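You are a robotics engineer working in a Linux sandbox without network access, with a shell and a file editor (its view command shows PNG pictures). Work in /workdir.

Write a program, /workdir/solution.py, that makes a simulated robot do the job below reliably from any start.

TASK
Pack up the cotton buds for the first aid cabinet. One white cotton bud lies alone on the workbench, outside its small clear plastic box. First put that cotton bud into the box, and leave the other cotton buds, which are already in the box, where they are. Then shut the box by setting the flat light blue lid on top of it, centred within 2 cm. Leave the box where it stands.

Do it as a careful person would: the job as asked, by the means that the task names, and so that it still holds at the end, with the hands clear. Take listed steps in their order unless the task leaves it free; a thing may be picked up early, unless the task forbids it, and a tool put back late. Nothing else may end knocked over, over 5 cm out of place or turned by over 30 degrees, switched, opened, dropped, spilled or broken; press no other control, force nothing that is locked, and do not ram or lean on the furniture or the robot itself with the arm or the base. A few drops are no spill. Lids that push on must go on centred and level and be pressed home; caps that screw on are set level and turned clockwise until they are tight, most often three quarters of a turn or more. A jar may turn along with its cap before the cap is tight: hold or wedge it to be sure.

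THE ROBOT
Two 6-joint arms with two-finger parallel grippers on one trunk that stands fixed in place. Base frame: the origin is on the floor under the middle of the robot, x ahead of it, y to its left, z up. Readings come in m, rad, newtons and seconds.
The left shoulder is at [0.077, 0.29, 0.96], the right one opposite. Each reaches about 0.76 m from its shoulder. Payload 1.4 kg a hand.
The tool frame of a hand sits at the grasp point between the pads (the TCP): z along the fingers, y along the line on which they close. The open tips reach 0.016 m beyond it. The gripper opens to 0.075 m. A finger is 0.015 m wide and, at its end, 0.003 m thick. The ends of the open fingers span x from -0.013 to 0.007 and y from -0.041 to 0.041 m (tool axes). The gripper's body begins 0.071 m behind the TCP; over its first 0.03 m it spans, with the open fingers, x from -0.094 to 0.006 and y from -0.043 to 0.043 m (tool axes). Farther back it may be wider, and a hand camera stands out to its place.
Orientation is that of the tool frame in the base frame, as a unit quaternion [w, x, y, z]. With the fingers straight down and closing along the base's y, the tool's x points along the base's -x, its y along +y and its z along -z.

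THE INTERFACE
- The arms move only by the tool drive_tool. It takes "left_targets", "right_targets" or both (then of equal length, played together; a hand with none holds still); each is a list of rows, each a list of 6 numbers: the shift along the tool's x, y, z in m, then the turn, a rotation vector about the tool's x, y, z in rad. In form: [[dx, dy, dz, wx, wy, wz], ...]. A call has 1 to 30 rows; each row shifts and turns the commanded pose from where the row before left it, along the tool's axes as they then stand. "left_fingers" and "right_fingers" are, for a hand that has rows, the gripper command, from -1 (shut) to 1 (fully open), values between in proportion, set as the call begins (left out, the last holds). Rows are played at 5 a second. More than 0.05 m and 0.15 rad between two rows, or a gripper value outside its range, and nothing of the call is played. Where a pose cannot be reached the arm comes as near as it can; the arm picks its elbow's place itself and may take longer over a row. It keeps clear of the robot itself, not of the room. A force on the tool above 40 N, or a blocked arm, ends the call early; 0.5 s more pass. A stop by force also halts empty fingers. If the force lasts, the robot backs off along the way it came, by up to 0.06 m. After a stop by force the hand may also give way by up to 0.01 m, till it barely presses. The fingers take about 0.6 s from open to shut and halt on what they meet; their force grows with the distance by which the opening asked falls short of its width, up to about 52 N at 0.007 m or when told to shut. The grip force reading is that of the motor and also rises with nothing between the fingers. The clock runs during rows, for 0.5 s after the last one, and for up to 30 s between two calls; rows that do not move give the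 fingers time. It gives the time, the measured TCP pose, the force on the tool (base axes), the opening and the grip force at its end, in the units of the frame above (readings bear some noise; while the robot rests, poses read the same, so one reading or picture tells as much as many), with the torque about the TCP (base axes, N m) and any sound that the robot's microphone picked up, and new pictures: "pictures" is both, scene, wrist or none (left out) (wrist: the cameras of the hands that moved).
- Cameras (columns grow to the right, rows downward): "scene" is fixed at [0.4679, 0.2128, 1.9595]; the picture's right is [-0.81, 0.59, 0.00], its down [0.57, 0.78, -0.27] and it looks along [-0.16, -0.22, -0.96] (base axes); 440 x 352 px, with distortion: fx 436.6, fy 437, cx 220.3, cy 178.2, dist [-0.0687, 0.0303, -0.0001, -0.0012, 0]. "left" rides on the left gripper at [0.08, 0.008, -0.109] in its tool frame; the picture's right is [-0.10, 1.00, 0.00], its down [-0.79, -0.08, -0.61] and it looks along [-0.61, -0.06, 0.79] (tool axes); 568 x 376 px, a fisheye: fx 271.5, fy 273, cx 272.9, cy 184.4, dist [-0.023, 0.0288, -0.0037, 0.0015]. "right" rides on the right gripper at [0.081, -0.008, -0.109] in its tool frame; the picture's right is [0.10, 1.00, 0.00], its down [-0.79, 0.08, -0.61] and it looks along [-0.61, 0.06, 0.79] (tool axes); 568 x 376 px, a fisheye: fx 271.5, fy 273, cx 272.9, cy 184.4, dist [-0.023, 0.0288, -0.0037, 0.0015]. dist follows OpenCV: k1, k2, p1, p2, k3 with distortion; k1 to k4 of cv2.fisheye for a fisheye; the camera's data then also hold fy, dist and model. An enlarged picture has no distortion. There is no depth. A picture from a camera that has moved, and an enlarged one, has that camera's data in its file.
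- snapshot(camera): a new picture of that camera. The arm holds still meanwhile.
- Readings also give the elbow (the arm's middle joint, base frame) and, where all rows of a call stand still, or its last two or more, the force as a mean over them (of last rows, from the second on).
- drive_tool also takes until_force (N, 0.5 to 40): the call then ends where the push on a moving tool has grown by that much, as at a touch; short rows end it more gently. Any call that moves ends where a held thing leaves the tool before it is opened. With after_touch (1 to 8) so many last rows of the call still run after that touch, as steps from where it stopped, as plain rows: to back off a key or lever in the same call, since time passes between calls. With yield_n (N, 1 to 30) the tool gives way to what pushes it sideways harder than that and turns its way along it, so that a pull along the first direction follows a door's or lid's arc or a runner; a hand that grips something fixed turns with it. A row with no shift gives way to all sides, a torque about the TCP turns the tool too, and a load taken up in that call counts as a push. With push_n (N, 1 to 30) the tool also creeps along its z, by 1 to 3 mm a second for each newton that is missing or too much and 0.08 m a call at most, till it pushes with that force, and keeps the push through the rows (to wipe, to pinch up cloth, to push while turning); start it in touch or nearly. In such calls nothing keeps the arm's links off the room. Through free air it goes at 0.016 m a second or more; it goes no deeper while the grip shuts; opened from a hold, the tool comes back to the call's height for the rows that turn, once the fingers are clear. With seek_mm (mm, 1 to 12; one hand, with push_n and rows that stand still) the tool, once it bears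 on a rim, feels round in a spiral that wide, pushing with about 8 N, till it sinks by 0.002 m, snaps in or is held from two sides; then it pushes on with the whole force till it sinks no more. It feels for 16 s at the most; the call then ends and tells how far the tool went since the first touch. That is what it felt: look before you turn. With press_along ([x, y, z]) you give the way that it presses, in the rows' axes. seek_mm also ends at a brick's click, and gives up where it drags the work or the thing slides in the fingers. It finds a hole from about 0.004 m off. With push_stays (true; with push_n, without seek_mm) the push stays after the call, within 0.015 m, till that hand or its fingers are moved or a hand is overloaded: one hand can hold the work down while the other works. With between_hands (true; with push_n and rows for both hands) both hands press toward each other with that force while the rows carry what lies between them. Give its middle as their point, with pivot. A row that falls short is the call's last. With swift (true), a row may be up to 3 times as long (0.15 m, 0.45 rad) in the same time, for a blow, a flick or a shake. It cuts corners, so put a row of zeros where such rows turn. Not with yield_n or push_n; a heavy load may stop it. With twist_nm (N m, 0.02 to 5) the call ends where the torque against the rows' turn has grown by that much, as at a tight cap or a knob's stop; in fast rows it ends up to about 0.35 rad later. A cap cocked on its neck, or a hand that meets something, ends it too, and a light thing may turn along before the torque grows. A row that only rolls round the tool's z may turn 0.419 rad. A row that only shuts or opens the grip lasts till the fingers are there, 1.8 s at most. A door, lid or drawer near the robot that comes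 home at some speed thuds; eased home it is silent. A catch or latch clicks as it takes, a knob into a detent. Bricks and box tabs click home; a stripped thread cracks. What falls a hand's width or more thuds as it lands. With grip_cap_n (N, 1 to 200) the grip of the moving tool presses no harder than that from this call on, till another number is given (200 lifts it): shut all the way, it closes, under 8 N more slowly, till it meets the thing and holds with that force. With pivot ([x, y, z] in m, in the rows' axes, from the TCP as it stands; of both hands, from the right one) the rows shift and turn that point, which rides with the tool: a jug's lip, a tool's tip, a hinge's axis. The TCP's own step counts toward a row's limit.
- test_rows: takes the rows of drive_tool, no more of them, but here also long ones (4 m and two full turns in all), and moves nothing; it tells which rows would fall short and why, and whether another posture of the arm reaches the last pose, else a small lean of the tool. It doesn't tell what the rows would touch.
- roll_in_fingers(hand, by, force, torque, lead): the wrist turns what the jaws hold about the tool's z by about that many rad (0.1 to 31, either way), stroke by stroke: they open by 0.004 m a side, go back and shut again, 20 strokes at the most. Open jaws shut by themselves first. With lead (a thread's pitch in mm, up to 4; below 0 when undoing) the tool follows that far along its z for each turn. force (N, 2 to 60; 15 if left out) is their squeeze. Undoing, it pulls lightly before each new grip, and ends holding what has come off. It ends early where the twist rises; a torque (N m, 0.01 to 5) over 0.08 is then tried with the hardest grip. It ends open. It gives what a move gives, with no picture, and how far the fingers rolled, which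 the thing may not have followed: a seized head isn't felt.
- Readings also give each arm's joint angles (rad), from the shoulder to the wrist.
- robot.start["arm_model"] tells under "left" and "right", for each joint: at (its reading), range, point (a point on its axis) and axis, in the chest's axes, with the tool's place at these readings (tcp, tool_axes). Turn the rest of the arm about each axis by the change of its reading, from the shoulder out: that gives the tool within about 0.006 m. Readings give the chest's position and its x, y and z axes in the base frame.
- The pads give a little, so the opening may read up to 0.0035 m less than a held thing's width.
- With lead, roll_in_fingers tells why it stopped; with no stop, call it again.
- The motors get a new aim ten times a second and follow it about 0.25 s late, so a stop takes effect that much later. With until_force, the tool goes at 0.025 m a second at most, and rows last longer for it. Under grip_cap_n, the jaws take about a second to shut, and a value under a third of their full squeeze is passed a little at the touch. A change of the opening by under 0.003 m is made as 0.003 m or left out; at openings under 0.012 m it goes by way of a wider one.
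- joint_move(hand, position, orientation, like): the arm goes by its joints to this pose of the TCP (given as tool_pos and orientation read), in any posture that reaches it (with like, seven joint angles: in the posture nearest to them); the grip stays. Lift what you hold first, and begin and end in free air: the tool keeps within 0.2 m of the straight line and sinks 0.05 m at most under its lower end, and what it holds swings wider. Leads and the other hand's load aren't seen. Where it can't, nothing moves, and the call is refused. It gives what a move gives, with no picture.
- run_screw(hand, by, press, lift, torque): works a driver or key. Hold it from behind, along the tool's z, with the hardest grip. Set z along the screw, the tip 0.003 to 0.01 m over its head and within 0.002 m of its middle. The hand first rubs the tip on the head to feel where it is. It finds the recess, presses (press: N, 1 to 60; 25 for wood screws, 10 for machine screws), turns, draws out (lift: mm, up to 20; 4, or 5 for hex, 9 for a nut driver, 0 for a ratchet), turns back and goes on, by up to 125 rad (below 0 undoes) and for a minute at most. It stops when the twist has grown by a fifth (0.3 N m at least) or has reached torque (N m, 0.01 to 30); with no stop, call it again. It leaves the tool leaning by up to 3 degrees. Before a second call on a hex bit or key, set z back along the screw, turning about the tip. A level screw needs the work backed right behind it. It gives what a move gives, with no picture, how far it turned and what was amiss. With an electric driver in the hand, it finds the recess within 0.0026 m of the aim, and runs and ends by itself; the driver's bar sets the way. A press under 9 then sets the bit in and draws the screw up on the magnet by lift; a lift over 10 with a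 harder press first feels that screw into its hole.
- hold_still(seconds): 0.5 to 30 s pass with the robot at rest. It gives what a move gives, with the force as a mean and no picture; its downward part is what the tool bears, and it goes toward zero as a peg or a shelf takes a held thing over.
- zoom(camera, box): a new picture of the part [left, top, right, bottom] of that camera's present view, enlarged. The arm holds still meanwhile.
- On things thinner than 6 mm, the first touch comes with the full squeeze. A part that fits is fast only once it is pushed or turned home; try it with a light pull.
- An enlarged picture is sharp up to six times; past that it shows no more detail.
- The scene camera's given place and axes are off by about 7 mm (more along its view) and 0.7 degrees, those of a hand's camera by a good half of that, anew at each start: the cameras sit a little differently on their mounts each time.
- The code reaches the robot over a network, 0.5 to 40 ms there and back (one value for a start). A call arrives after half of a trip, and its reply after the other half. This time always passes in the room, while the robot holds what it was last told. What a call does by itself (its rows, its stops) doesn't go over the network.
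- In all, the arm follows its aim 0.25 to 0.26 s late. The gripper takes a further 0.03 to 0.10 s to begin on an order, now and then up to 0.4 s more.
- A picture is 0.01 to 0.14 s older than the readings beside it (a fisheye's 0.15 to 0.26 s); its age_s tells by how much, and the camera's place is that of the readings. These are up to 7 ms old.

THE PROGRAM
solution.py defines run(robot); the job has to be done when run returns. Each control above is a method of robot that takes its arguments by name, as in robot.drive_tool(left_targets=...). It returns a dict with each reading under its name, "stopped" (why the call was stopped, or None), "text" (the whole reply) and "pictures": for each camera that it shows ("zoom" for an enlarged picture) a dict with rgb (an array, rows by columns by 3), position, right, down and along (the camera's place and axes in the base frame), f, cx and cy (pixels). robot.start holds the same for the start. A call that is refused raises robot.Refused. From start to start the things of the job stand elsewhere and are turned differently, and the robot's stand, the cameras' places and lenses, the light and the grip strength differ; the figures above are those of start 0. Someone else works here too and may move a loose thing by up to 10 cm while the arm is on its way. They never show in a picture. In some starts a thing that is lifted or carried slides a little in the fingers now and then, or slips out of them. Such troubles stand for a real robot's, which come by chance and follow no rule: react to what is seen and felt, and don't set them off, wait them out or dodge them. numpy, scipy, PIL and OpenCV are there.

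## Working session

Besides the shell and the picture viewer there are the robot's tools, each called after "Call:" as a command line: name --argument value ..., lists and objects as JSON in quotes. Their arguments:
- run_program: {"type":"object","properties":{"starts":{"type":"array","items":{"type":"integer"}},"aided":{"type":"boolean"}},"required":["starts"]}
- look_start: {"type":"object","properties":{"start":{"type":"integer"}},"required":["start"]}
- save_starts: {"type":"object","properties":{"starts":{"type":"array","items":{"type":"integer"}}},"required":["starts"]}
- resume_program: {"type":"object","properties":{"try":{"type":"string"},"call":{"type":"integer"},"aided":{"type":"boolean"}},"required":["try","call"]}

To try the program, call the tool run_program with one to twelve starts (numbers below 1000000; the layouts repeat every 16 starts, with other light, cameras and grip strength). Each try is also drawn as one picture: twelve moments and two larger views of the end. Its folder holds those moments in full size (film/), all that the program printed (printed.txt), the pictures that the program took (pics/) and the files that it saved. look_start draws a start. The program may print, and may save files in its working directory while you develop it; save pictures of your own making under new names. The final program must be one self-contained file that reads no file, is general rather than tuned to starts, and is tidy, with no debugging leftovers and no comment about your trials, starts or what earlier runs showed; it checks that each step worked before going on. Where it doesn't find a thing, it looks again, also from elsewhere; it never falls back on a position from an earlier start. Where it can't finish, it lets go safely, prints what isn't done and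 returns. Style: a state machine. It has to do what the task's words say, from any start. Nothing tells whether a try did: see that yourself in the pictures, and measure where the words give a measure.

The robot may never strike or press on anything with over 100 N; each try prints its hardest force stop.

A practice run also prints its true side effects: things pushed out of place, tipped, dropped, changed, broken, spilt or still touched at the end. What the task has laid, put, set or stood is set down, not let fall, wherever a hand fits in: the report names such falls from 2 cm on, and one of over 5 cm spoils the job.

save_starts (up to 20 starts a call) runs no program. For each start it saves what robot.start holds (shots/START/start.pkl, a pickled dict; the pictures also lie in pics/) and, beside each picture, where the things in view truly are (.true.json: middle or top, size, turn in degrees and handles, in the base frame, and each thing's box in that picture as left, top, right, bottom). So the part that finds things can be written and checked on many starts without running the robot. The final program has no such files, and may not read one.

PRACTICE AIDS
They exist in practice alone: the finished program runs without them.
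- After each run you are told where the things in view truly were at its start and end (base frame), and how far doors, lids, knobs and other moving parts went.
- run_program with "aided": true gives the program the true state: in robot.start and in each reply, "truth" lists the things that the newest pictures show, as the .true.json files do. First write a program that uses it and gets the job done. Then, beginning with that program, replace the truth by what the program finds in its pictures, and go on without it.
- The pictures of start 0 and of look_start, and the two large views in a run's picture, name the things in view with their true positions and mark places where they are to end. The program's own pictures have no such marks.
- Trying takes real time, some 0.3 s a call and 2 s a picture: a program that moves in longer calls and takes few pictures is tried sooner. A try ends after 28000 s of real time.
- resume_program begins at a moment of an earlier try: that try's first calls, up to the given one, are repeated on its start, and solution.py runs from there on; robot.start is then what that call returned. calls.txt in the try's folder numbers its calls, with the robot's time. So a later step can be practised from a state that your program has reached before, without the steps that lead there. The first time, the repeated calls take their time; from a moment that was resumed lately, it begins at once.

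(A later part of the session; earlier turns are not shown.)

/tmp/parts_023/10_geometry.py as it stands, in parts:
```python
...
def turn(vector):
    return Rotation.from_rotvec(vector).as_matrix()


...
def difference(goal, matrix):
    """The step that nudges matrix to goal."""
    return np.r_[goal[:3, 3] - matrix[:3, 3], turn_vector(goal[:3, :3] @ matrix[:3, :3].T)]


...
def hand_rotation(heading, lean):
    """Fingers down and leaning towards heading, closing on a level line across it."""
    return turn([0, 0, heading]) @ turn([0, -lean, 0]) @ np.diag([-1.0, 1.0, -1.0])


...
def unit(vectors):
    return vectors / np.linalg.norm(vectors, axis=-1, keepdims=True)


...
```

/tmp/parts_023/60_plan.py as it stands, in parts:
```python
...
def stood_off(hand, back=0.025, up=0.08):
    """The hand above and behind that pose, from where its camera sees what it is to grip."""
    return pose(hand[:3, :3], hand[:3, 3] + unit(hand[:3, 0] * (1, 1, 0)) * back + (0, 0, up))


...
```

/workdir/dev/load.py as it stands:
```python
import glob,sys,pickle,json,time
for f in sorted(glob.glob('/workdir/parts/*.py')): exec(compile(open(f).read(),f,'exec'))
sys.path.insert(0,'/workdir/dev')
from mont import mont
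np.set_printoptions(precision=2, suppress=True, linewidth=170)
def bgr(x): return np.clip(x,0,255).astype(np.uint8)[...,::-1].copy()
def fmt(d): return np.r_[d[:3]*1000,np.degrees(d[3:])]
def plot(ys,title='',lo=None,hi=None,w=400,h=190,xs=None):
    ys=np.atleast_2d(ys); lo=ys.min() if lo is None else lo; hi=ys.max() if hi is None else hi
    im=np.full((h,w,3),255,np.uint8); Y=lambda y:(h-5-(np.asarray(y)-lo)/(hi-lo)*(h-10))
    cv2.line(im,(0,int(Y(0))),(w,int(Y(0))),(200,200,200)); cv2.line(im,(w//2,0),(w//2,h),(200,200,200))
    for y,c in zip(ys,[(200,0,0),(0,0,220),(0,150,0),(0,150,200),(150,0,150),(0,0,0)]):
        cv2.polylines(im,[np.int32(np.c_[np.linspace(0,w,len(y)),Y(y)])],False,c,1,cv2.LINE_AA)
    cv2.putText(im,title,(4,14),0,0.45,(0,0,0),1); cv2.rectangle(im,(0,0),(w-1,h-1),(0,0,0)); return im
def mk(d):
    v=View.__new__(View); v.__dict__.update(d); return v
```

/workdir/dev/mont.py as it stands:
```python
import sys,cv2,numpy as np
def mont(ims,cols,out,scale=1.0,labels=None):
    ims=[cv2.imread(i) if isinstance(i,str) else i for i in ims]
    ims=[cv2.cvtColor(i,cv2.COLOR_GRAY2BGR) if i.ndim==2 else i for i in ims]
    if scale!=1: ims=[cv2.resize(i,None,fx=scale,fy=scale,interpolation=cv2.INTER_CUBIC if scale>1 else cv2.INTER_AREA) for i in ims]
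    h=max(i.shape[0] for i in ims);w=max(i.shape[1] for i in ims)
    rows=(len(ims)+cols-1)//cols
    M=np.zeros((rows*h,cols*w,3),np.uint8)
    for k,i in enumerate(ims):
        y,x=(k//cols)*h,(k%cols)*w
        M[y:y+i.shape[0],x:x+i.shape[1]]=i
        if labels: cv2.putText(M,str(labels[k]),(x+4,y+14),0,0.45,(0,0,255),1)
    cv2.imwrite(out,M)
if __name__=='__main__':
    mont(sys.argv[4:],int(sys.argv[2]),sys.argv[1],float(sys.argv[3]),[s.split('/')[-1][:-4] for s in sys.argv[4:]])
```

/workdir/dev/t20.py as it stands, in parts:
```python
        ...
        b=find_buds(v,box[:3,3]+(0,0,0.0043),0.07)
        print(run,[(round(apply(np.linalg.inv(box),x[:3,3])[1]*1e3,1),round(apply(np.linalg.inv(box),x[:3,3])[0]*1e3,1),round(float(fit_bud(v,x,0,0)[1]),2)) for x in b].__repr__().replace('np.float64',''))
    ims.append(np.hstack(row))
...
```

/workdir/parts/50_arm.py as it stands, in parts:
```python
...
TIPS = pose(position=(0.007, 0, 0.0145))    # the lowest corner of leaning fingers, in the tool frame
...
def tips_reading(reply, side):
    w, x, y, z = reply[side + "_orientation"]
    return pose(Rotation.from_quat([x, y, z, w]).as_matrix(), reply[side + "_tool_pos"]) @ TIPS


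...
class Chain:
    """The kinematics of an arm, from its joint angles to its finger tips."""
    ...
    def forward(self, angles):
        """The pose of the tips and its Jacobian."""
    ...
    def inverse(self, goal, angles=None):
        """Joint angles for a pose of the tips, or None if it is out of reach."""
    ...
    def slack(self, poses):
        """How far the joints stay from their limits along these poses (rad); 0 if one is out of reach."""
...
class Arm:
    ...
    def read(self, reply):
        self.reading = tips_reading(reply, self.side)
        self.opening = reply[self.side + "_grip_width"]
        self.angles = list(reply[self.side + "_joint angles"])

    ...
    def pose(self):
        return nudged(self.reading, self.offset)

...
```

```bash
cd /workdir; python dev/sum.py 026; python dev/sv.py 026_start1021 0 400 '  h |TROUBLE|==|REL|white' | cut -c1-200 | head -70
```

```text
026_start3011 205 172s S pb lb S pl c h d lo r S end | look>=0.77 lidmin 0.77 box []
     grip left yaw -60 -> -90 lean 25 slide 0 | grip left yaw 0 -> -90 lean 25 slide -32 | glides 17 med err [0.4 0.4 0.6]
     draws ['[ 0. 0. 42.]', '[ 3. 5. 39.]', '[ 4. 5. 29.]', '[ 0. 1. 30.]', '[-1. 1. 20.]']
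026_start1022 212 188s S pb lb S pl c h d lo r S end | look>=0.65 lidmin 0.87 box []
     grip left yaw -60 -> -90 lean 25 slide 0 | grip left yaw -0 -> -90 lean 35 slide 16 | glides 18 med err [0.3 0.5 0.6]
     draws ['[ 3. 3. 37.]', '[ 5. 3. 31.]', '[ 2. 0. 30.]', '[ 0. 0. 31.]', '[-1. 0. 21.]']
026_start3008 220 185s S pb lb S pl c h d lo r S end | look>=0.66 lidmin 0.77 box []
     grip left yaw -60 -> -90 lean 30 slide 0 | grip left yaw -0 -> -90 lean 35 slide -8 | glides 19 med err [0.6 0.4 0.8]
     draws ['[-4. 3. 41.]', '[-6. 3. 30.]', '[-3. 4. 30.]', '[ 0. 0. 30.]', '[ 1. 0. 20.]']
026_start1017 217 204s S pb REC S pb lb S pl c h d lo r S end | look>=0.63 lidmin 0.90 box []
     grip left yaw -61 -> -91 lean 30 slide 0 | grip left yaw -69 -> -91 lean 30 slide 0 | grip left yaw -1 -> -91 lean 35 slide 0 | glides 16 med err [0.3 0.5 0.7]
     [24 21s] TROUBLE the cotton bud is no longer where it was
     draws ['[-4. 3. 38.]', '[-4. 2. 30.]', '[-1. 0. 30.]', '[ 1. 0. 20.]']
026_start1016 259 278s S LA pb lb S LA pl REC S LA pl c h d lo r S end | look>=0.60 lidmin 0.00 box []
     grip left yaw -60 -> -90 lean 25 slide 0 | grip left yaw -0 -> -90 lean 35 slide 0 | grip left yaw -0 -> -90 lean 30 slide 0 | glides 19 med err [0.6 0.5 0.8]
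     [147 158s] TROUBLE the lid is not where it should be
     draws ['[-3. 2. 37.]', '[-3. 2. 31.]', '[-4. 2. 30.]', '[-1. 0. 30.]', '[ 1. 0. 21.]']
026_start1021 508 476s S pb REC S pb lb REC S pb lb REC S pb REC S pb lb S pl c h d lo r S end | look>=0.63 lidmin 0.00 box []
     grip left yaw -60 -> -90 lean 30 slide 0 | grip left yaw -62 -> -90 lean 25 slide 0 | grip right yaw 119 -> 90 lean 35 slide 0 | grip right yaw 121 -> 90 lean 30 slide 0 | grip right yaw 121 -> 90 lean 25 slide 0 | grip left yaw -0 -> -90 lean 35 slide 32 | glides 44 med err [0.5 0.5 1.2]
     [24 19s] TROUBLE the cotton bud is no longer where it was
     [132 105s] TROUBLE the cotton bud does not go down into the box
     [255 232s] TROUBLE the cotton bud has shifted in the fingers
     [294 281s] TROUBLE the cotton bud is no longer where it was
     draws ['[-3. 3. 39.]', '[-4. 2. 31.]', '[ 0. 0. 30.]', '[ 1. 0. 21.]']
[0 0s] == survey 
TRUE  bud [420, 100, 782] y-60 t0;  box [430, -120, 791] y-90 t0;  lid [523, 99, 784] y0 t0
[15 6s] h 0.7 lid [527.6 95.2 783.0 -0. 0. -0.3] box [433.0 -123.8 775.8 0. 0. 89.6] row 42.1 boxed [21.3, 15.3, 9.2, -2.8, -8.8, -14.9, -20.9] loose [[424.0, 96.8, 778.1, 0. , 0. , -60.2])] 
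[15 6s] == decide 
[15 6s] == pick_bud 
[21 16s] white 0.95 2535 [2.27 -0.18 -0.2 ] 
[24 19s] white 0.12 2535 [9.17 -0.16 -1.1 ] 
[24 19s] TROUBLE the cotton bud is no longer where it was 
[24 19s] == recover 
[24 19s] == survey 
TRUE  bud [369, 100, 782] y-61 t0;  box [430, -120, 791] y-90 t0;  lid [523, 99, 784] y0 t0
[38 25s] h 0.7 lid [527.5 95.2 782.9 0. 0. 179.6] box [433.0 -123.9 775.8 0. 0. 89.6] row 42.1 boxed [21.3, 15.3, 9.2, -2.8, -8.8, -14.9, -20.9] loose [[373.1, 97.1, 778.1, 0. , 0. , -61.5])] 
[38 25s] == decide 
[38 25s] == pick_bud 
[41 34s] white 0.91 2535 [2. 0.08 -0.13] 
[44 37s] white 0.96 2535 [-0.16 -0.1 0.24] 
[60 48s] white 0.91 960 [-1.12 0.67 0.83] 
[66 54s] white 0.97 960 [0.26 -0.32 1.41] 
[66 54s] == carry_bud 
[68 60s] == lay_bud 
[86 72s] white 0.78 960 [-0.1 -1.56 -2.13] 
[86 72s] REL bud me [-3.1 -0.3 31.5] true [-3. 1. 32.] bias [-0.1 -1.3 -0.4] tilt 0 box [0.4, -0.1, 0.7] -90.0 0 
[109 88s] white 0.61 960 [0.43 0.34 -0.47] 
[109 88s] REL bud me [-3.4 1.0 15.3] true [-4. 2. 16.] bias [0.5 -0.9 -0.6] tilt 0 box [0.4, -0.1, 0.7] -90.0 0 
[132 105s] white 0.94 960 [-0.2 0.02 0.04] 
[132 105s] REL bud me [-1.4 -0.9 18.4] true [-2. 0. 19.] bias [0.5 -0.9 -0.5] tilt 0 box [0.4, -0.1, 0.7] -90.0 0 
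[132 105s] TROUBLE the cotton bud does not go down into the box 
[132 105s] == recover 
[151 123s] == survey 
TRUE  bud [369, 101, 782] y-60 t0;  box [430, -120, 791] y-90 t0;  lid [523, 99, 784] y0 t0
[165 129s] h 0.7 lid [527.5 95.2 782.8 0. 0. 179.6] box [433.0 -123.8 775.8 0. 0. 89.6] row 42.2 boxed [21.3, 15.3, 9.4, -2.8, -8.8, -14.9, -20.9] loose [[373.3 , 98.3, 778.1, 0. , 0. , -60.7])] 
[165 129s] == decide 
[165 129s] == pick_bud 
[171 140s] white 0.91 2535 [2.64 -0.28 0.06] 
[174 160s] white 0.96 2535 [-1.19 0.21 0.06] 
[190 174s] white 0.75 960 [-0.7 -0.29 -0.34] 
[196 180s] white 0.81 960 [2.22 0.74 1.98] 
[196 180s] == carry_bud 
[198 188s] == lay_bud 
[223 207s] white 0.64 960 [-6.85 2.94 1.4 ] 
[223 207s] REL bud me [-2.7 -0.8 28.7] true [-2. -5. 28.] bias [-0.7 4.1 0.7] tilt 1 box [0.4, -0.1, 0.7] -90.0 0 
[232 213s] white 0.37 960 [-1.77 1.93 12.5 ] 
[232 213s] REL bud me [-2.8 -1.1 18.3 ] true [-3. -5. 18.] bias [0.1 3.8 0.3 ] tilt 9 box [0.4, -0.1, 0.7] -90.0 0 
[255 232s] white 0.61 960 [-16.2 -2.29 -2.29] 
[255 232s] TROUBLE the cotton bud has shifted in the fingers 
[255 232s] == recover 
[274 257s] == survey 
TRUE  bud [368, 100, 782] y-59 t0;  box [428, -120, 791] y-89 t0;  lid [523, 99, 784] y0 t0
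[288 265s] h 0.7 lid [527.5 95.2 782.8 0. 0. 179.6] box [431.4 -123.4 775.8 0. 0. 90.3] row 42.2 boxed [21.3, -3.1, -8.9, -14.9, -20.9, 15.3, 10.0] loose [[371.9, 97.3, 778.1, 0. , 0. , -59.2])] 
[288 265s] == decide 
[288 265s] == pick_bud 
[291 275s] white 0.94 2535 [1.08 -0.16 0.01] 
[294 281s] white 0.71 2535 [-0.35 0.22 -0.08] 
[294 281s] TROUBLE the cotton bud is no longer where it was 
[294 281s] == recover 
[294 281s] == survey 
TRUE  bud [368, 100, 782] y-59 t0;  box [428, -120, 791] y-89 t0;  lid [523, 99, 784] y0 t0
[308 289s] h 0.7 lid [527.5 95.2 783.1 -0. 0. -0.3] box [431.3 -123.4 775.8 0. 0. 90.3] row 42.1 boxed [21.3, -3.1, -8.9, -14.9, -20.9, 15.3, 10.0] loose [[371.9, 97.3, 778.1, 0. , 0. , -59.2])] 
[308 289s] == decide 
[308 289s] == pick_bud 
[311 299s] white 0.95 2535 [1.12 0.04 0.13] 
[314 306s] white 0.90 2535 [-0.01 -0.17 0.03] 
[337 325s] white 0.86 960 [-1.4 0.33 0.14] 
[343 332s] white 0.96 960 [0.13 -0.08 -0.06] 
[343 332s] == carry_bud 
[345 340s] == lay_bud 
[356 348s] white 0.76 960 [-3.36 2.65 3.03] 
[356 348s] REL bud me [-3.7 0.4 30.3] true [-4. 0. 28.] bias [0.2 0.4 2.3] tilt 1 box [0.4, -0.1, 0.7] -89.0 0 
[379 364s] white 0.71 960 [-6.58 2.92 1.9 ] 
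[379 364s] REL bud me [-5.1 -2. 16.2] true [-5. -2. 14.] bias [-0.1 -0. 2.2] tilt 1 box [0.4, -0.1, 0.7] -89.0 0 
```

```bash
cd /workdir; awk '/^\[(6[6-9]|[7-9][0-9]|1[0-3][0-9]) /' runs/026_start1021/out.txt | sed -E 's/ +/ /g; s/\[ /[/g' | cut -c1-180; echo; awk '/^\[(19[0-9]|2[0-5][0-9]) /' runs/026_start1021/out.txt | sed -E 's/ +/ /g; s/\[ /[/g' | cut -c1-180
```

```text
[66 54s] look 0.80 off [7.05 2.77 -6.6 1.63 -0.15 -2.66] d [-0.27 0.43 -0.91 0.07 0.07 0.17] z 39.8 w 0.0015
[66 54s] white 0.97 960 [0.26 -0.32 1.41]
[66 54s] == carry_bud
[66 54s] way [0. -50. 0. 0. 0. 0.]
[68 60s] == lay_bud
[70 60s] look 0.82 off [7.59 0.26 -9.85 1.75 -0.73 -2.78] d [0.54 -2.51 -3.25 0.12 -0.58 -0.12] z 42.0 w 0.0015
[70 60s] stands True
[77 66s] glide [1.52 4.59 -13.02 0.2 1.06 0.08] err [-0.94 0.06 -3.18 0.03 0.1 -0.07]
[84 71s] glide [0.94 -0.06 3.18 -0.03 -0.1 0.07] err [0. -0.44 1.42 0.02 -0.06 -0.04]
[86 72s] look 0.82 off [7.63 0.35 -9.83 1.71 -0.66 -2.84] d [0.04 0.09 0.02 -0.04 0.07 -0.06] z 30.5 w 0.0015
[86 72s] white 0.78 960 [-0.1 -1.56 -2.13]
[86 72s] REL bud me [-3.17 -0.33 31.54] true [-3. 1. 32.] bias [-0.17 -1.33 -0.46] tilt 0 box [0.43, -0.12, 0.791] -90.0 0
[93 77s] glide [-0.04 0.35 -14.25 0.02 -0.01 0.1 ] err [-1.12 1.04 -4.16 0.32 0.2 0.11]
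[100 82s] glide [1.12 -1.04 4.16 -0.32 -0.2 -0.11] err [-0.42 1.17 0.94 0.06 -0.11 -0.24]
[107 87s] glide [0.42 -1.17 -0.94 -0.06 0.11 0.24] err [-0.23 0.37 -1.46 0.06 -0.08 -0.08]
[109 88s] look 0.81 off [7.59 0.99 -10.31 1.87 -0.56 -2.74] d [-0.04 0.64 -0.48 0.17 0.1 0.1 ] z 14.4 w 0.0015
[109 88s] white 0.61 960 [0.43 0.34 -0.47]
[109 88s] REL bud me [-3.49 1.03 15.37] true [-4. 2. 16.] bias [0.51 -0.97 -0.63] tilt 0 box [0.43, -0.12, 0.791] -90.0 0
[116 94s] glide [0.27 -1.01 -4.06 -0.23 -0.02 -0.02] err [-0.8 -0.06 -4.03 -0.03 0.12 0.08]
[123 99s] glide [0.8 0.06 4.03 0.03 -0.12 -0.08] err [0.85 -0.55 2.76 -0.01 -0.05 0.04]
[130 104s] glide [-0.85 0.55 -2.76 0.01 0.05 -0.04] err [1.2 -1.5 6.87 -0.2 -0.22 -0.01]
[132 105s] look 0.82 off [8.07 1.3 -10.11 1.79 -0.56 -2.71] d [0.47 0.31 0.2 -0.08 0.01 0.04] z 17.5 w 0.0015
[132 105s] white 0.94 960 [-0.2 0.02 0.04]
[132 105s] REL bud me [-1.42 -0.96 18.46] true [-2. 0. 19.] bias [0.58 -0.96 -0.54] tilt 0 box [0.43, -0.12, 0.791] -90.0 0
[132 105s] TROUBLE the cotton bud does not go down into the box
[132 105s] == recover
[133 106s] way [0. 0. 0. 0. 0. 0.]
[136 110s] look 0.77 off [6.12 0.94 -6.44 1.45 -0.13 -2.98] d [-1.95 -0.36 3.67 -0.34 0.43 -0.28] z 40.0 w 0.0015

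[190 174s] look 0.71 off [-1.15 -19.49 -9.26 -4.11 4.19 -6.63] d [-0.18 -0.13 0.39 -0.07 0.18 0.11] z 1.6 w 0.0162
[190 174s] white 0.75 960 [-0.7 -0.29 -0.34]
[194 180s] glide [0. 0. 38.21 0. 0. 0. ] err [0.26 -0.52 -0.12 -0.11 -0.23 0.13]
[196 180s] look 0.68 off [-1.22 -19.18 -10.48 -4.15 4.36 -6.69] d [-0.07 0.31 -1.22 -0.04 0.17 -0.07] z 38.6 w 0.0015
[196 180s] white 0.81 960 [2.22 0.74 1.98]
[196 180s] == carry_bud
[196 180s] way [0. 0. 0. 0. 0. 0.]
[198 188s] == lay_bud
[200 189s] look 0.70 off [-5.91 -10.99 -6.06 -1.07 5.61 -6.46] d [-4.69 8.19 4.42 3.08 1.25 0.23] z 45.5 w 0.0015
[200 189s] stands True
[207 196s] glide [5.58 -8.19 -16.48 -2.82 -0.7 -0. ] err [-1.93 -0.47 -1.57 0.01 0.48 0.18]
[214 201s] glide [1.93 0.47 1.57 -0.01 -0.48 -0.18] err [0.72 0.71 1.25 -0.14 -0.37 -0.08]
[221 206s] glide [-0.72 -0.71 -1.25 0.14 0.37 0.08] err [0.67 -0.14 -0.45 0.05 -0.21 -0.11]
[223 207s] look 0.70 off [-5.92 -11.78 -6.8 -0.98 5.37 -6.63] d [-0.01 -0.79 -0.74 0.09 -0.24 -0.17] z 27.7 w 0.0015
[223 207s] white 0.64 960 [-6.85 2.94 1.4 ]
[223 207s] REL bud me [-2.74 -0.81 28.71] true [-2. -5. 28.] bias [-0.74 4.19 0.71] tilt 1 box [0.43, -0.12, 0.791] -90.0 0
[230 212s] glide [-0.56 0.83 -11.41 -0.12 0.45 0.28] err [-0.23 -0.52 0.08 -0.09 0.22 0.09]
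[232 213s] look 0.67 off [-5.24 -12.41 -5.87 -1.01 5.33 -6.98] d [0.68 -0.62 0.92 -0.03 -0.04 -0.35] z 17.3 w 0.0015
[232 213s] white 0.37 960 [-1.77 1.93 12.5 ]
[232 213s] REL bud me [-2.84 -1.11 18.3 ] true [-3. -5. 18.] bias [0.16 3.89 0.3 ] tilt 9 box [0.43, -0.12, 0.791] -90.0 0
[239 221s] glide [-0.44 1.14 -7.01 0.14 -0.18 0.26] err [0.35 -0.14 1.91 -0.14 0.13 -0.1 ]
[246 226s] glide [-0.35 0.14 -1.91 0.14 -0.13 0.1 ] err [0.55 -0.39 1.82 0.04 0.14 -0.19]
[253 231s] glide [-0.55 0.39 -1.82 -0.04 -0.14 0.19] err [1.27 0.55 2.43 0.11 -0.32 -0.07]
[255 232s] look 0.66 off [-5.01 -13.11 -6.29 -1.02 5.28 -7.06] d [0.24 -0.7 -0.42 -0.01 -0.05 -0.08] z 12.2 w 0.0015
[255 232s] white 0.61 960 [-16.2 -2.29 -2.29]
[255 232s] TROUBLE the cotton bud has shifted in the fingers
[255 232s] == recover
[256 237s] way [0. 0. 0. 0. 0. 0.]
[259 241s] look 0.67 off [-0.69 -19.28 -9.32 -3.87 3.88 -7.05] d [4.32 -6.18 -3.03 -2.84 -1.4 0.01] z 41.9 w 0.0015
```

```bash
cd /workdir; cat > dev/t40.py <<'EOF'
exec(open('dev/load.py').read())
np.set_printoptions(precision=0)
ALL={}
for run in sorted(sum((glob.glob('runs/'+a) for a in sys.argv[1:]),[])):
    L=pickle.load(open(run+'/log.pkl','rb'));st=L[0][2];ch={s:Chain(st,s) for s in('left','right')}
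    cmd={s:tips_reading(st,s) for s in ch};act={s:ch[s].home for s in ch};D={s:[] for s in ch};n=0
    for name,k,d in L[1:]:
        if name!='note': n+=1
        if name=='joint_move':
            s=k['hand'];w,x,y,z=k['orientation'];cmd[s]=pose(Rotation.from_quat([x,y,z,w]).as_matrix(),k['position'])@TIPS;act[s]=ch[s].inverse(tips_reading(d,s))
        if name=='drive_tool':
            s='left' if 'left_targets' in k else 'right'
            for row in k[s+'_targets']: cmd[s]=cmd[s]@np.linalg.inv(TIPS)@pose(turn(row[3:]),row[:3])@TIPS
            qc=ch[s].inverse(cmd[s],act[s]);qa=ch[s].inverse(tips_reading(d,s),qc)
            if qc is None or qa is None: continue
            if act[s] is not None: D[s].append((n,len(k[s+'_targets']),qc,qa,qa-act[s],d[s+'_grip_width']))
            act[s]=qa
    for s in D:
        G=[x for x in D[s] if x[1]<=3];ALL[run,s]=D[s]
        if len(G)<30: continue
        lag=np.array([x[2]-x[3] for x in G])*1e3;mv=np.array([x[4] for x in G])*1e3;o=[]
        for j in range(6):
            f=lambda m:'%3.0f±%1.0f'%(np.median(lag[m,j]),lag[m,j].std()) if m.sum()>2 else '  -  '
            th=(2,3,6,6,3,3)[j];o.append(f(mv[:,j]<-th)+' '+f(mv[:,j]>th))
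        print(run[9:],s[0],' | '.join(o))
pickle.dump(ALL,open('dev/steps.pkl','wb'))
EOF
python dev/t40.py '026_*'; python - <<'EOF'
import pickle,numpy as np
np.set_printoptions(precision=0,suppress=True,linewidth=170)
D=pickle.load(open('/workdir/dev/steps.pkl','rb'))['runs/026_start1021','left']
for x in D:
    if 101<=x[0]<=130: print(x[0],x[1],'lag',((x[2]-x[3])*1e3)[1:4],'moved',(x[4]*1e3)[1:4])
EOF
```

```text
start1016 l  -0±3   2±3 | -16±7  13±6 |  -9±10   3±12 |  -2±7   4±10 |  -3±3   1±3 |   0±3   2±2
start1017 l  -3±2   1±3 | -19±5  11±8 |  -5±11   5±10 |  -6±8  10±8 |  -3±4   3±3 |  -4±4   0±2
start1021 l  -4±4   2±4 | -15±9  10±5 |  -6±8  -1±8 |  -2±7   4±6 |  -3±3   2±5 |  -2±3   1±3
start1021 r  -0±3   0±2 | -11±4  11±3 |  -4±10  -2±4 |  -2±6   2±10 |  -7±2   2±4 |   0±3   0±3
start1022 l  -3±3   3±3 | -16±10  11±6 |  -6±6   2±6 |  -4±6   0±6 |  -9±4   2±4 |   1±3   2±2
start3008 l  -2±2  -1±2 | -15±4  12±4 |  -8±7  -0±7 |  -3±7   2±8 |  -4±3  -0±3 |  -5±3   2±1
start3011 l  -1±2   4±3 | -14±9  12±3 |  -6±7   2±7 |  -2±4   3±6 |  -5±4   6±5 |  -0±2   3±4
101 1 lag [ 4.  8. -6.] moved [ 10. -19.  12.]
102 1 lag [ 1. 11. -4.] moved [-0. -1. -6.]
103 1 lag [-3. 11. -8.] moved [2. 3. 2.]
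104 1 lag [-4. 18. -9.] moved [-1. -5. -3.]
105 1 lag [-5. 18. -9.] moved [-1.  2. -2.]
106 1 lag [-2.  3. -1.] moved [-3. 17. -8.]
107 1 lag [-1. -3.  3.] moved [ 0.  0. -0.]
108 1 lag [-1. -3.  3.] moved [ 0. -0.  0.]
110 1 lag [ 7. -7.  4.] moved [  6.  13. -13.]
111 1 lag [ 4. -1.  1.] moved [ 1. -8.  5.]
112 1 lag [1. 3. 1.] moved [ 1. -4. -1.]
113 1 lag [-1. -1.  1.] moved [-1.  7. -2.]
114 1 lag [-2. -1. -0.] moved [-0.  1. -1.]
115 1 lag [-4. -2.  0.] moved [ 0.  1. -3.]
116 1 lag [ -3. -15.  15.] moved [ -2.  14. -17.]
117 1 lag [ -2. -10.   8.] moved [ 2. -2.  0.]
118 1 lag [ -0. -17.  15.] moved [-3.  5. -4.]
119 1 lag [ -2. -17.  16.] moved [ 2. -5.  5.]
120 1 lag [ -1. -17.  14.] moved [-2. -4.  7.]
121 1 lag [ -1. -20.  16.] moved [-0.  0. -0.]
122 1 lag [  0. -10.   7.] moved [ -1. -14.  13.]
123 1 lag [-4.  4. -3.] moved [  5. -12.   7.]
124 1 lag [-13.   1.   0.] moved [-4.  6. -8.]
125 1 lag [-12.  -4.   5.] moved [ 0.  6. -4.]
126 1 lag [-10.  -6.   6.] moved [-1.  1.  2.]
127 1 lag [ -4. -19.  14.] moved [-5. 13. -8.]
128 1 lag [ -5. -12.  12.] moved [ 4. -8.  4.]
129 1 lag [-5. 13. -9.] moved [  2. -26.  22.]
130 1 lag [ -6.  21. -16.] moved [ 1. -1.  0.]
```

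```bash
cd /workdir; python - <<'EOF'
exec(open('dev/load.py').read())
np.set_printoptions(precision=1,suppress=True,linewidth=190)
L=pickle.load(open('runs/026_start1021/log.pkl','rb'));c=Chain(L[0][2],'left');calls=[x for x in L if x[0]!='note']
D=pickle.load(open('/workdir/dev/steps.pkl','rb'))['runs/026_start1021','left']
D=[x for x in D if 100<=x[0]<=130];q0=D[0][3];P0=c.forward(q0)[0];rad=unit(np.r_[P0[:2,3]-c.points[0,:2],0]);tan=np.cross([0,0,1],rad)
f=lambda q:(lambda d:np.array([d[:3]@rad,d[:3]@tan,d[2],d[3:]@tan])*1e3)(difference(c.forward(q)[0],P0))
A0=np.array(calls[100][2]['left_joint angles'])[[0,1,3,4,5,6]];print(A0,np.c_[rad,tan,[0,0,1]].T@c.forward(q0)[1][:3]*1e3)
for x in D:
    A=np.array(calls[x[0]][2]['left_joint angles'])[[0,1,3,4,5,6]]
    print(x[0],'cmd',f(x[2]),'act',f(x[3]),'qcmd',((x[2]-q0)*1e3)[1:4].round(),'q',((x[3]-q0)*1e3)[1:4].round(),'A',((A-A0)*1e3)[1:4].round())
print(calls[129][2]['text'][:900])
EOF
```

```text
[ 0.8  1.1  0.8  0.9  1.3 -0.7] [[   0.  -156.9 -276.  -253.7    0.4  -32.3]
 [-558.    -7.1  -12.5  -11.5  182.   -39.4]
 [   0.  -537.4 -301.8  -50.5  -23.7    0.6]]
100 cmd [ 1.8  1.1  2.3 -4.1] act [0. 0. 0. 0.] qcmd [  5. -18.   9.] q [0. 0. 0.] A [0. 0. 0.]
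101 cmd [-0.6 -0.3 -3.9  9.2] act [ 0.5 -2.4 -0.   4.3] qcmd [ 13. -12.   6.] q [ 10. -19.  12.] A [  7. -11.   7.]
102 cmd [ 0.2  0.9 -2.8  4.6] act [ 2.4  0.1  0.9 -3. ] qcmd [ 10. -10.   3.] q [  9. -21.   6.] A [  5. -13.   2.]
103 cmd [ 0.5  0.8 -2.2  1.8] act [ 1.  -0.2 -0.8  2.4] qcmd [ 8. -7.  0.] q [ 11. -18.   9.] A [ 7. -7.  0.]
104 cmd [ 1.1  0.8 -1.4 -1.7] act [ 3.1  0.1  1.2 -5.4] qcmd [ 6. -5. -3.] q [ 10. -23.   6.] A [  5. -13.   0.]
105 cmd [ 1.2  0.6 -1.3 -2.5] act [ 3.  -0.6  1.1 -5.4] qcmd [ 4. -3. -5.] q [  9. -20.   4.] A [  7. -14.   0.]
106 cmd [ 0.7  0.7 -1.8 -1.3] act [ 0.7 -0.4 -2.3  0.4] qcmd [ 4. -1. -5.] q [ 6. -3. -4.] A [ 7. -2. -3.]
107 cmd [ 1.   0.6 -1.2 -1.2] act [ 0.7 -0.4 -2.4  0.4] qcmd [ 6. -6. -1.] q [ 6. -3. -4.] A [ 7. -2. -3.]
108 cmd [ 1.   0.6 -1.2 -1.2] act [ 0.7 -0.4 -2.4  0.4] qcmd [ 6. -6. -1.] q [ 6. -3. -4.] A [ 7. -2. -3.]
110 cmd [ -0.7  -1.4 -10.2   9.7] act [-0.6 -1.5 -8.5  6.5] qcmd [ 19.   3. -13.] q [ 12.  10. -17.] A [ 10.  15. -21.]
111 cmd [-0.  -1.  -8.5  6.6] act [ 0.3 -0.9 -6.8  4.6] qcmd [ 17.   0. -11.] q [ 13.   1. -12.] A [ 10.   8. -15.]
112 cmd [ 0.5 -0.8 -7.5  3.6] act [ 1.5 -1.2 -6.3  0.4] qcmd [ 15.   1. -12.] q [ 14.  -2. -13.] A [ 10.   7. -19.]
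113 cmd [ 0.4 -0.6 -7.   2.4] act [ 0.2 -1.2 -7.7  4.1] qcmd [ 12.   4. -14.] q [ 13.   4. -15.] A [ 10.  12. -21.]
114 cmd [ 1.1 -0.4 -6.1 -0.9] act [ 0.2 -1.4 -7.9  4.3] qcmd [ 11.   4. -16.] q [ 13.   6. -16.] A [ 10.  12. -21.]
115 cmd [ 1.8 -0.1 -5.4 -4.5] act [ 0.7 -0.9 -8.   2.5] qcmd [  9.   5. -19.] q [ 13.   7. -19.] A [ 10.  14. -22.]
116 cmd [ 2.4 -0.  -4.9 -7.4] act [  1.2  -1.5 -10.5  -1.9] qcmd [  8.   6. -21.] q [ 11.  21. -36.] A [  9.  28. -40.]
117 cmd [ 2.7 -1.2 -7.2 -7.2] act [  1.5  -2.3 -10.9  -2.1] qcmd [ 11.   9. -28.] q [ 13.  19. -36.] A [  9.  28. -42.]
118 cmd [ 2.7 -0.6 -6.1 -7.3] act [  1.6  -2.  -10.7  -4.1] qcmd [ 10.   7. -25.] q [ 10.  24. -40.] A [  9.  28. -42.]
119 cmd [ 2.6 -0.2 -4.9 -6.5] act [  1.4  -1.8 -10.6  -2.1] qcmd [ 10.   2. -19.] q [ 12.  19. -35.] A [  9.  28. -42.]
120 cmd [ 2.7  0.3 -3.4 -6.7] act [ 1.2 -1.2 -8.4 -1.7] qcmd [  9.  -2. -14.] q [ 10.  15. -28.] A [  9.  21. -31.]
121 cmd [ 2.9  0.4 -2.7 -7.2] act [ 1.2 -1.2 -8.4 -1.7] qcmd [  9.  -5. -12.] q [ 10.  15. -28.] A [  9.  21. -31.]
122 cmd [ 3.1  0.5 -1.7 -7.9] act [ 2.  -0.8 -4.3 -3.7] qcmd [ 9. -9. -8.] q [  9.   1. -15.] A [  9.   3. -15.]
123 cmd [ 3.   0.6 -2.5 -7.6] act [ 2.7 -0.5 -3.7 -3.6] qcmd [ 10.  -7. -10.] q [ 14. -11.  -8.] A [  9.   3. -17.]
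124 cmd [  5.6  -0.4   4.2 -22.5] act [  3.8  -1.6  -2.6 -10.4] qcmd [ -4.  -4. -16.] q [  9.  -5. -16.] A [  7.   1. -21.]
125 cmd [  4.8   0.    3.1 -19. ] act [ 3.1 -1.3 -4.4 -8. ] qcmd [ -2.  -3. -15.] q [ 10.   1. -20.] A [  7.   7. -24.]
126 cmd [  4.3   0.3   2.6 -16.7] act [ 2.4 -0.1 -4.5 -5.6] qcmd [ -1.  -4. -12.] q [  9.   2. -18.] A [  3.  15. -26.]
127 cmd [  4.1  -0.    2.  -15.4] act [ 1.7 -0.2 -5.3 -5.6] qcmd [ -0.  -4. -12.] q [  4.  15. -26.] A [  3.  17. -26.]
128 cmd [  3.5  -0.4   0.6 -11.7] act [ 2.2 -0.5 -5.3 -5.6] qcmd [  3.  -5. -10.] q [  8.   7. -22.] A [  3.  17. -29.]
129 cmd [  3.2  -0.5  -0.  -10.3] act [ 3.5 -1.1  0.5 -8. ] qcmd [  4.  -6. -10.] q [ 10. -19.  -0.] A [ 5. -9. -5.]
130 cmd [ 2.9 -0.4 -1.8 -9.5] act [ 3.6 -0.9  0.4 -8. ] qcmd [  5.   1. -16.] q [ 10. -20.   0.] A [ 5. -9. -5.]
time: 103.3
left_tool_pos: [0.4236, -0.1275, 0.8195]
left_orientation: [0.165, 0.681, 0.694, -0.166]
left_wrist_force: [-4.0, 3.9, -0.4]
left_moment: [-0.02, -0.03, 0.0]
left_grip_width: 0.0015
left_grip_force: 19.4
left_joint angles: [0.82, 1.11, 0.0, 0.782, 0.89, 1.258, -0.674]
left_elbow: [0.2349, 0.1119, 1.0771]
right_tool_pos: [0.2715, -0.4703, 1.0162]
right_orientation: [0.151, 0.001, 0.989, -0.001]
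right_wrist_force: [-1.1, 0.9, -0.5]
right_moment: [0.03, 0.01, 0.01]
right_grip_width: 0.075
right_grip_force: 0.0
right_joint angles: [-0.695, -0.08, 0.0, 1.745, 1.241, 1.381, -0.67]
right_elbow: [0.0591, -0.2991, 1.223]
left joints allow a turn about the tool's z of: [1.396, -2.793]
chest position: [-0.0001, 0.0001, 0.96]
chest axes: [[1.0, 0.0, 0.0], [0.0, 1.0, 0.0], [0.0, 0.0, 1.0]]
```

```bash
cd /workdir; cat > /tmp/e.py <<'EOF'
exec(open('/workdir/dev/load.py').read())
for globs in (['01[4-9]_*','02[0-3]_*'],sys.argv[1:]):
    D=[]
    for run in sorted(sum((glob.glob('runs/'+a) for a in globs),[])):
        if not __import__('os').path.exists(run+'/log.pkl'): continue
        L=pickle.load(open(run+'/log.pkl','rb'));ch={s:Chain(L[0][2],s) for s in('left','right')}
        for name,k,d in L:
            if name=='drive_tool': rep=d
            if name=='note' and k['tag']=='glide':
                side,r0,aim,r1,leads,kk=d
                if not kk.get('free',True) or 'steps' in kk: continue
                D.append((rep[side+'_joint angles'][3],(r1-aim)[2,3]*1e3,np.linalg.norm((r1-aim)[:2,3])*1e3,rep[side+'_grip_width']))
    D=np.array(D)
    for lo,hi in((0,.9),(.9,1.1),(1.1,1.3),(1.3,1.6),(1.6,3)):
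        m=(D[:,0]>lo)&(D[:,0]<=hi)
        if m.any(): print(lo,hi,m.sum(),'z rms %.1f med %.1f'%(np.sqrt((D[m,1]**2).mean()),np.median(abs(D[m,1]))),'xy rms %.1f'%np.sqrt((D[m,2]**2).mean()),'bud',(D[m,3]<.005).sum(),'lid',(abs(D[m,3]-.06)<.005).sum())
    print()
print(ch['left'].limits.T)
EOF
python /tmp/e.py '026_*'
```

```text
0 0.9 101 z rms 2.9 med 1.8 xy rms 1.6 bud 92 lid 3
0.9 1.1 172 z rms 1.9 med 1.2 xy rms 1.3 bud 158 lid 9
1.1 1.3 141 z rms 1.8 med 1.1 xy rms 1.4 bud 35 lid 79
1.3 1.6 228 z rms 1.9 med 1.1 xy rms 1.5 bud 3 lid 160
1.6 3 166 z rms 1.8 med 0.9 xy rms 1.7 bud 46 lid 28

0 0.9 15 z rms 2.8 med 1.4 xy rms 1.0 bud 14 lid 1
0.9 1.1 18 z rms 1.6 med 1.1 xy rms 1.0 bud 13 lid 2
1.1 1.3 25 z rms 1.1 med 0.6 xy rms 1.0 bud 7 lid 16
1.3 1.6 29 z rms 1.1 med 0.6 xy rms 1.1 bud 0 lid 16
1.6 3 32 z rms 1.7 med 1.4 xy rms 1.3 bud 15 lid 0

[[-2.58 -1.54  0.03 -1.54  0.03 -2.06]
 [ 3.02  2.06  3.05  1.54  3.11  2.06]]
```

```bash
cd /workdir; cat > /tmp/e2.py <<'EOF'
exec(open('/workdir/dev/load.py').read())
L=pickle.load(open('runs/026_start1021/log.pkl','rb'))
for side in('left','right'):
  c=Chain(L[0][2],side)
  for bud,box in(((.42,.1),(.43,-.12)),((.369,.1),(.43,-.12)),((.42,.15),(.43,-.07)),((.37,.1),(.38,-.12))):
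    for lean in(20,25,30,35,40):
        h=(-60,-90) if side=='left' else (120,90)
        P=[pose(hand_rotation(np.radians(a),np.radians(lean)),(*p,z)) for a,p,z in zip(h,(bud,box),(.781,.79))]
        P=[stood_off(P[0])]+P+[stood_off(P[1])]
        q=[c.inverse(p) for p in P]
        if any(x is None for x in q): continue
        print(side,bud,box,lean,'elbow',[round(x[2],2) for x in q],'j3',[round(x[3],2) for x in q],'slack %.2f'%c.slack(P))
EOF
python /tmp/e2.py | sed 's/np.float64//g'; grep -h "  grip" runs/02[0-3]_*/out.txt | grep -E "yaw -?[0-9]{2,3} ->" | awk '{print $4, $10}' | sort | uniq -c
```

```text
left (0.42, 0.1) (0.43, -0.12) 25 elbow [(1.86), (1.9), (0.72), (0.66)] j3 [(0.58), (0.32), (0.93), (1.13)] slack 0.40
left (0.42, 0.1) (0.43, -0.12) 30 elbow [(1.96), (2.0), (0.94), (0.9)] j3 [(0.47), (0.19), (0.75), (0.95)] slack 0.53
left (0.42, 0.1) (0.43, -0.12) 35 elbow [(2.05), (2.09), (1.11), (1.07)] j3 [(0.36), (0.06), (0.59), (0.8)] slack 0.48
left (0.42, 0.1) (0.43, -0.12) 40 elbow [(2.14), (2.18), (1.24), (1.21)] j3 [(0.24), (-0.07), (0.44), (0.66)] slack 0.44
left (0.369, 0.1) (0.43, -0.12) 25 elbow [(2.08), (2.13), (0.72), (0.66)] j3 [(0.52), (0.22), (0.93), (1.13)] slack 0.40
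left (0.369, 0.1) (0.43, -0.12) 30 elbow [(2.17), (2.22), (0.94), (0.9)] j3 [(0.42), (0.09), (0.75), (0.95)] slack 0.42
left (0.369, 0.1) (0.43, -0.12) 35 elbow [(2.25), (2.31), (1.11), (1.07)] j3 [(0.31), (-0.04), (0.59), (0.8)] slack 0.37
left (0.369, 0.1) (0.43, -0.12) 40 elbow [(2.34), (2.39), (1.24), (1.21)] j3 [(0.19), (-0.18), (0.44), (0.66)] slack 0.33
left (0.42, 0.15) (0.43, -0.07) 20 elbow [(1.85), (1.9), (0.95), (0.89)] j3 [(0.7), (0.43), (0.9), (1.11)] slack 0.42
left (0.42, 0.15) (0.43, -0.07) 25 elbow [(1.93), (1.99), (1.11), (1.05)] j3 [(0.6), (0.32), (0.76), (0.98)] slack 0.53
left (0.42, 0.15) (0.43, -0.07) 30 elbow [(2.02), (2.08), (1.24), (1.18)] j3 [(0.51), (0.2), (0.63), (0.86)] slack 0.49
left (0.42, 0.15) (0.43, -0.07) 35 elbow [(2.1), (2.16), (1.36), (1.3)] j3 [(0.41), (0.09), (0.51), (0.74)] slack 0.45
left (0.42, 0.15) (0.43, -0.07) 40 elbow [(2.17), (2.23), (1.46), (1.41)] j3 [(0.31), (-0.03), (0.38), (0.62)] slack 0.41
left (0.37, 0.1) (0.38, -0.12) 20 elbow [(1.98), (2.03), (0.94), (0.91)] j3 [(0.63), (0.34), (0.88), (1.07)] slack 0.47
left (0.37, 0.1) (0.38, -0.12) 25 elbow [(2.07), (2.12), (1.12), (1.09)] j3 [(0.52), (0.22), (0.72), (0.92)] slack 0.47
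left (0.37, 0.1) (0.38, -0.12) 30 elbow [(2.16), (2.22), (1.27), (1.24)] j3 [(0.42), (0.09), (0.57), (0.78)] slack 0.42
left (0.37, 0.1) (0.38, -0.12) 35 elbow [(2.25), (2.3), (1.4), (1.37)] j3 [(0.31), (-0.04), (0.43), (0.64)] slack 0.37
left (0.37, 0.1) (0.38, -0.12) 40 elbow [(2.34), (2.39), (1.51), (1.49)] j3 [(0.2), (-0.18), (0.28), (0.51)] slack 0.33
right (0.42, 0.1) (0.43, -0.12) 35 elbow [(0.46), (0.78), (1.83), (1.7)] j3 [(1.41), (1.06), (0.53), (0.84)] slack 0.12
right (0.42, 0.1) (0.43, -0.12) 40 elbow [(0.56), (0.84), (1.86), (1.74)] j3 [(1.35), (1.02), (0.48), (0.81)] slack 0.18
right (0.369, 0.1) (0.43, -0.12) 20 elbow [(0.87), (1.02), (1.7), (1.58)] j3 [(1.23), (0.98), (0.67), (0.95)] slack 0.30
right (0.369, 0.1) (0.43, -0.12) 25 elbow [(0.94), (1.09), (1.74), (1.63)] j3 [(1.18), (0.92), (0.62), (0.91)] slack 0.36
right (0.369, 0.1) (0.43, -0.12) 30 elbow [(1.01), (1.15), (1.79), (1.67)] j3 [(1.13), (0.86), (0.57), (0.87)] slack 0.41
right (0.369, 0.1) (0.43, -0.12) 35 elbow [(1.06), (1.21), (1.83), (1.7)] j3 [(1.08), (0.81), (0.53), (0.84)] slack 0.45
right (0.369, 0.1) (0.43, -0.12) 40 elbow [(1.11), (1.25), (1.86), (1.74)] j3 [(1.04), (0.76), (0.48), (0.81)] slack 0.49
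right (0.37, 0.1) (0.38, -0.12) 20 elbow [(0.86), (1.01), (1.94), (1.83)] j3 [(1.24), (0.98), (0.56), (0.86)] slack 0.30
right (0.37, 0.1) (0.38, -0.12) 25 elbow [(0.94), (1.08), (1.99), (1.87)] j3 [(1.18), (0.92), (0.5), (0.82)] slack 0.35
right (0.37, 0.1) (0.38, -0.12) 30 elbow [(1.0), (1.15), (2.04), (1.91)] j3 [(1.13), (0.86), (0.45), (0.78)] slack 0.40
right (0.37, 0.1) (0.38, -0.12) 35 elbow [(1.06), (1.2), (2.08), (1.95)] j3 [(1.09), (0.81), (0.4), (0.75)] slack 0.45
right (0.37, 0.1) (0.38, -0.12) 40 elbow [(1.11), (1.24), (2.11), (1.98)] j3 [(1.05), (0.77), (0.36), (0.72)] slack 0.47
      1 left 20
      7 left 25
      6 left 30
```

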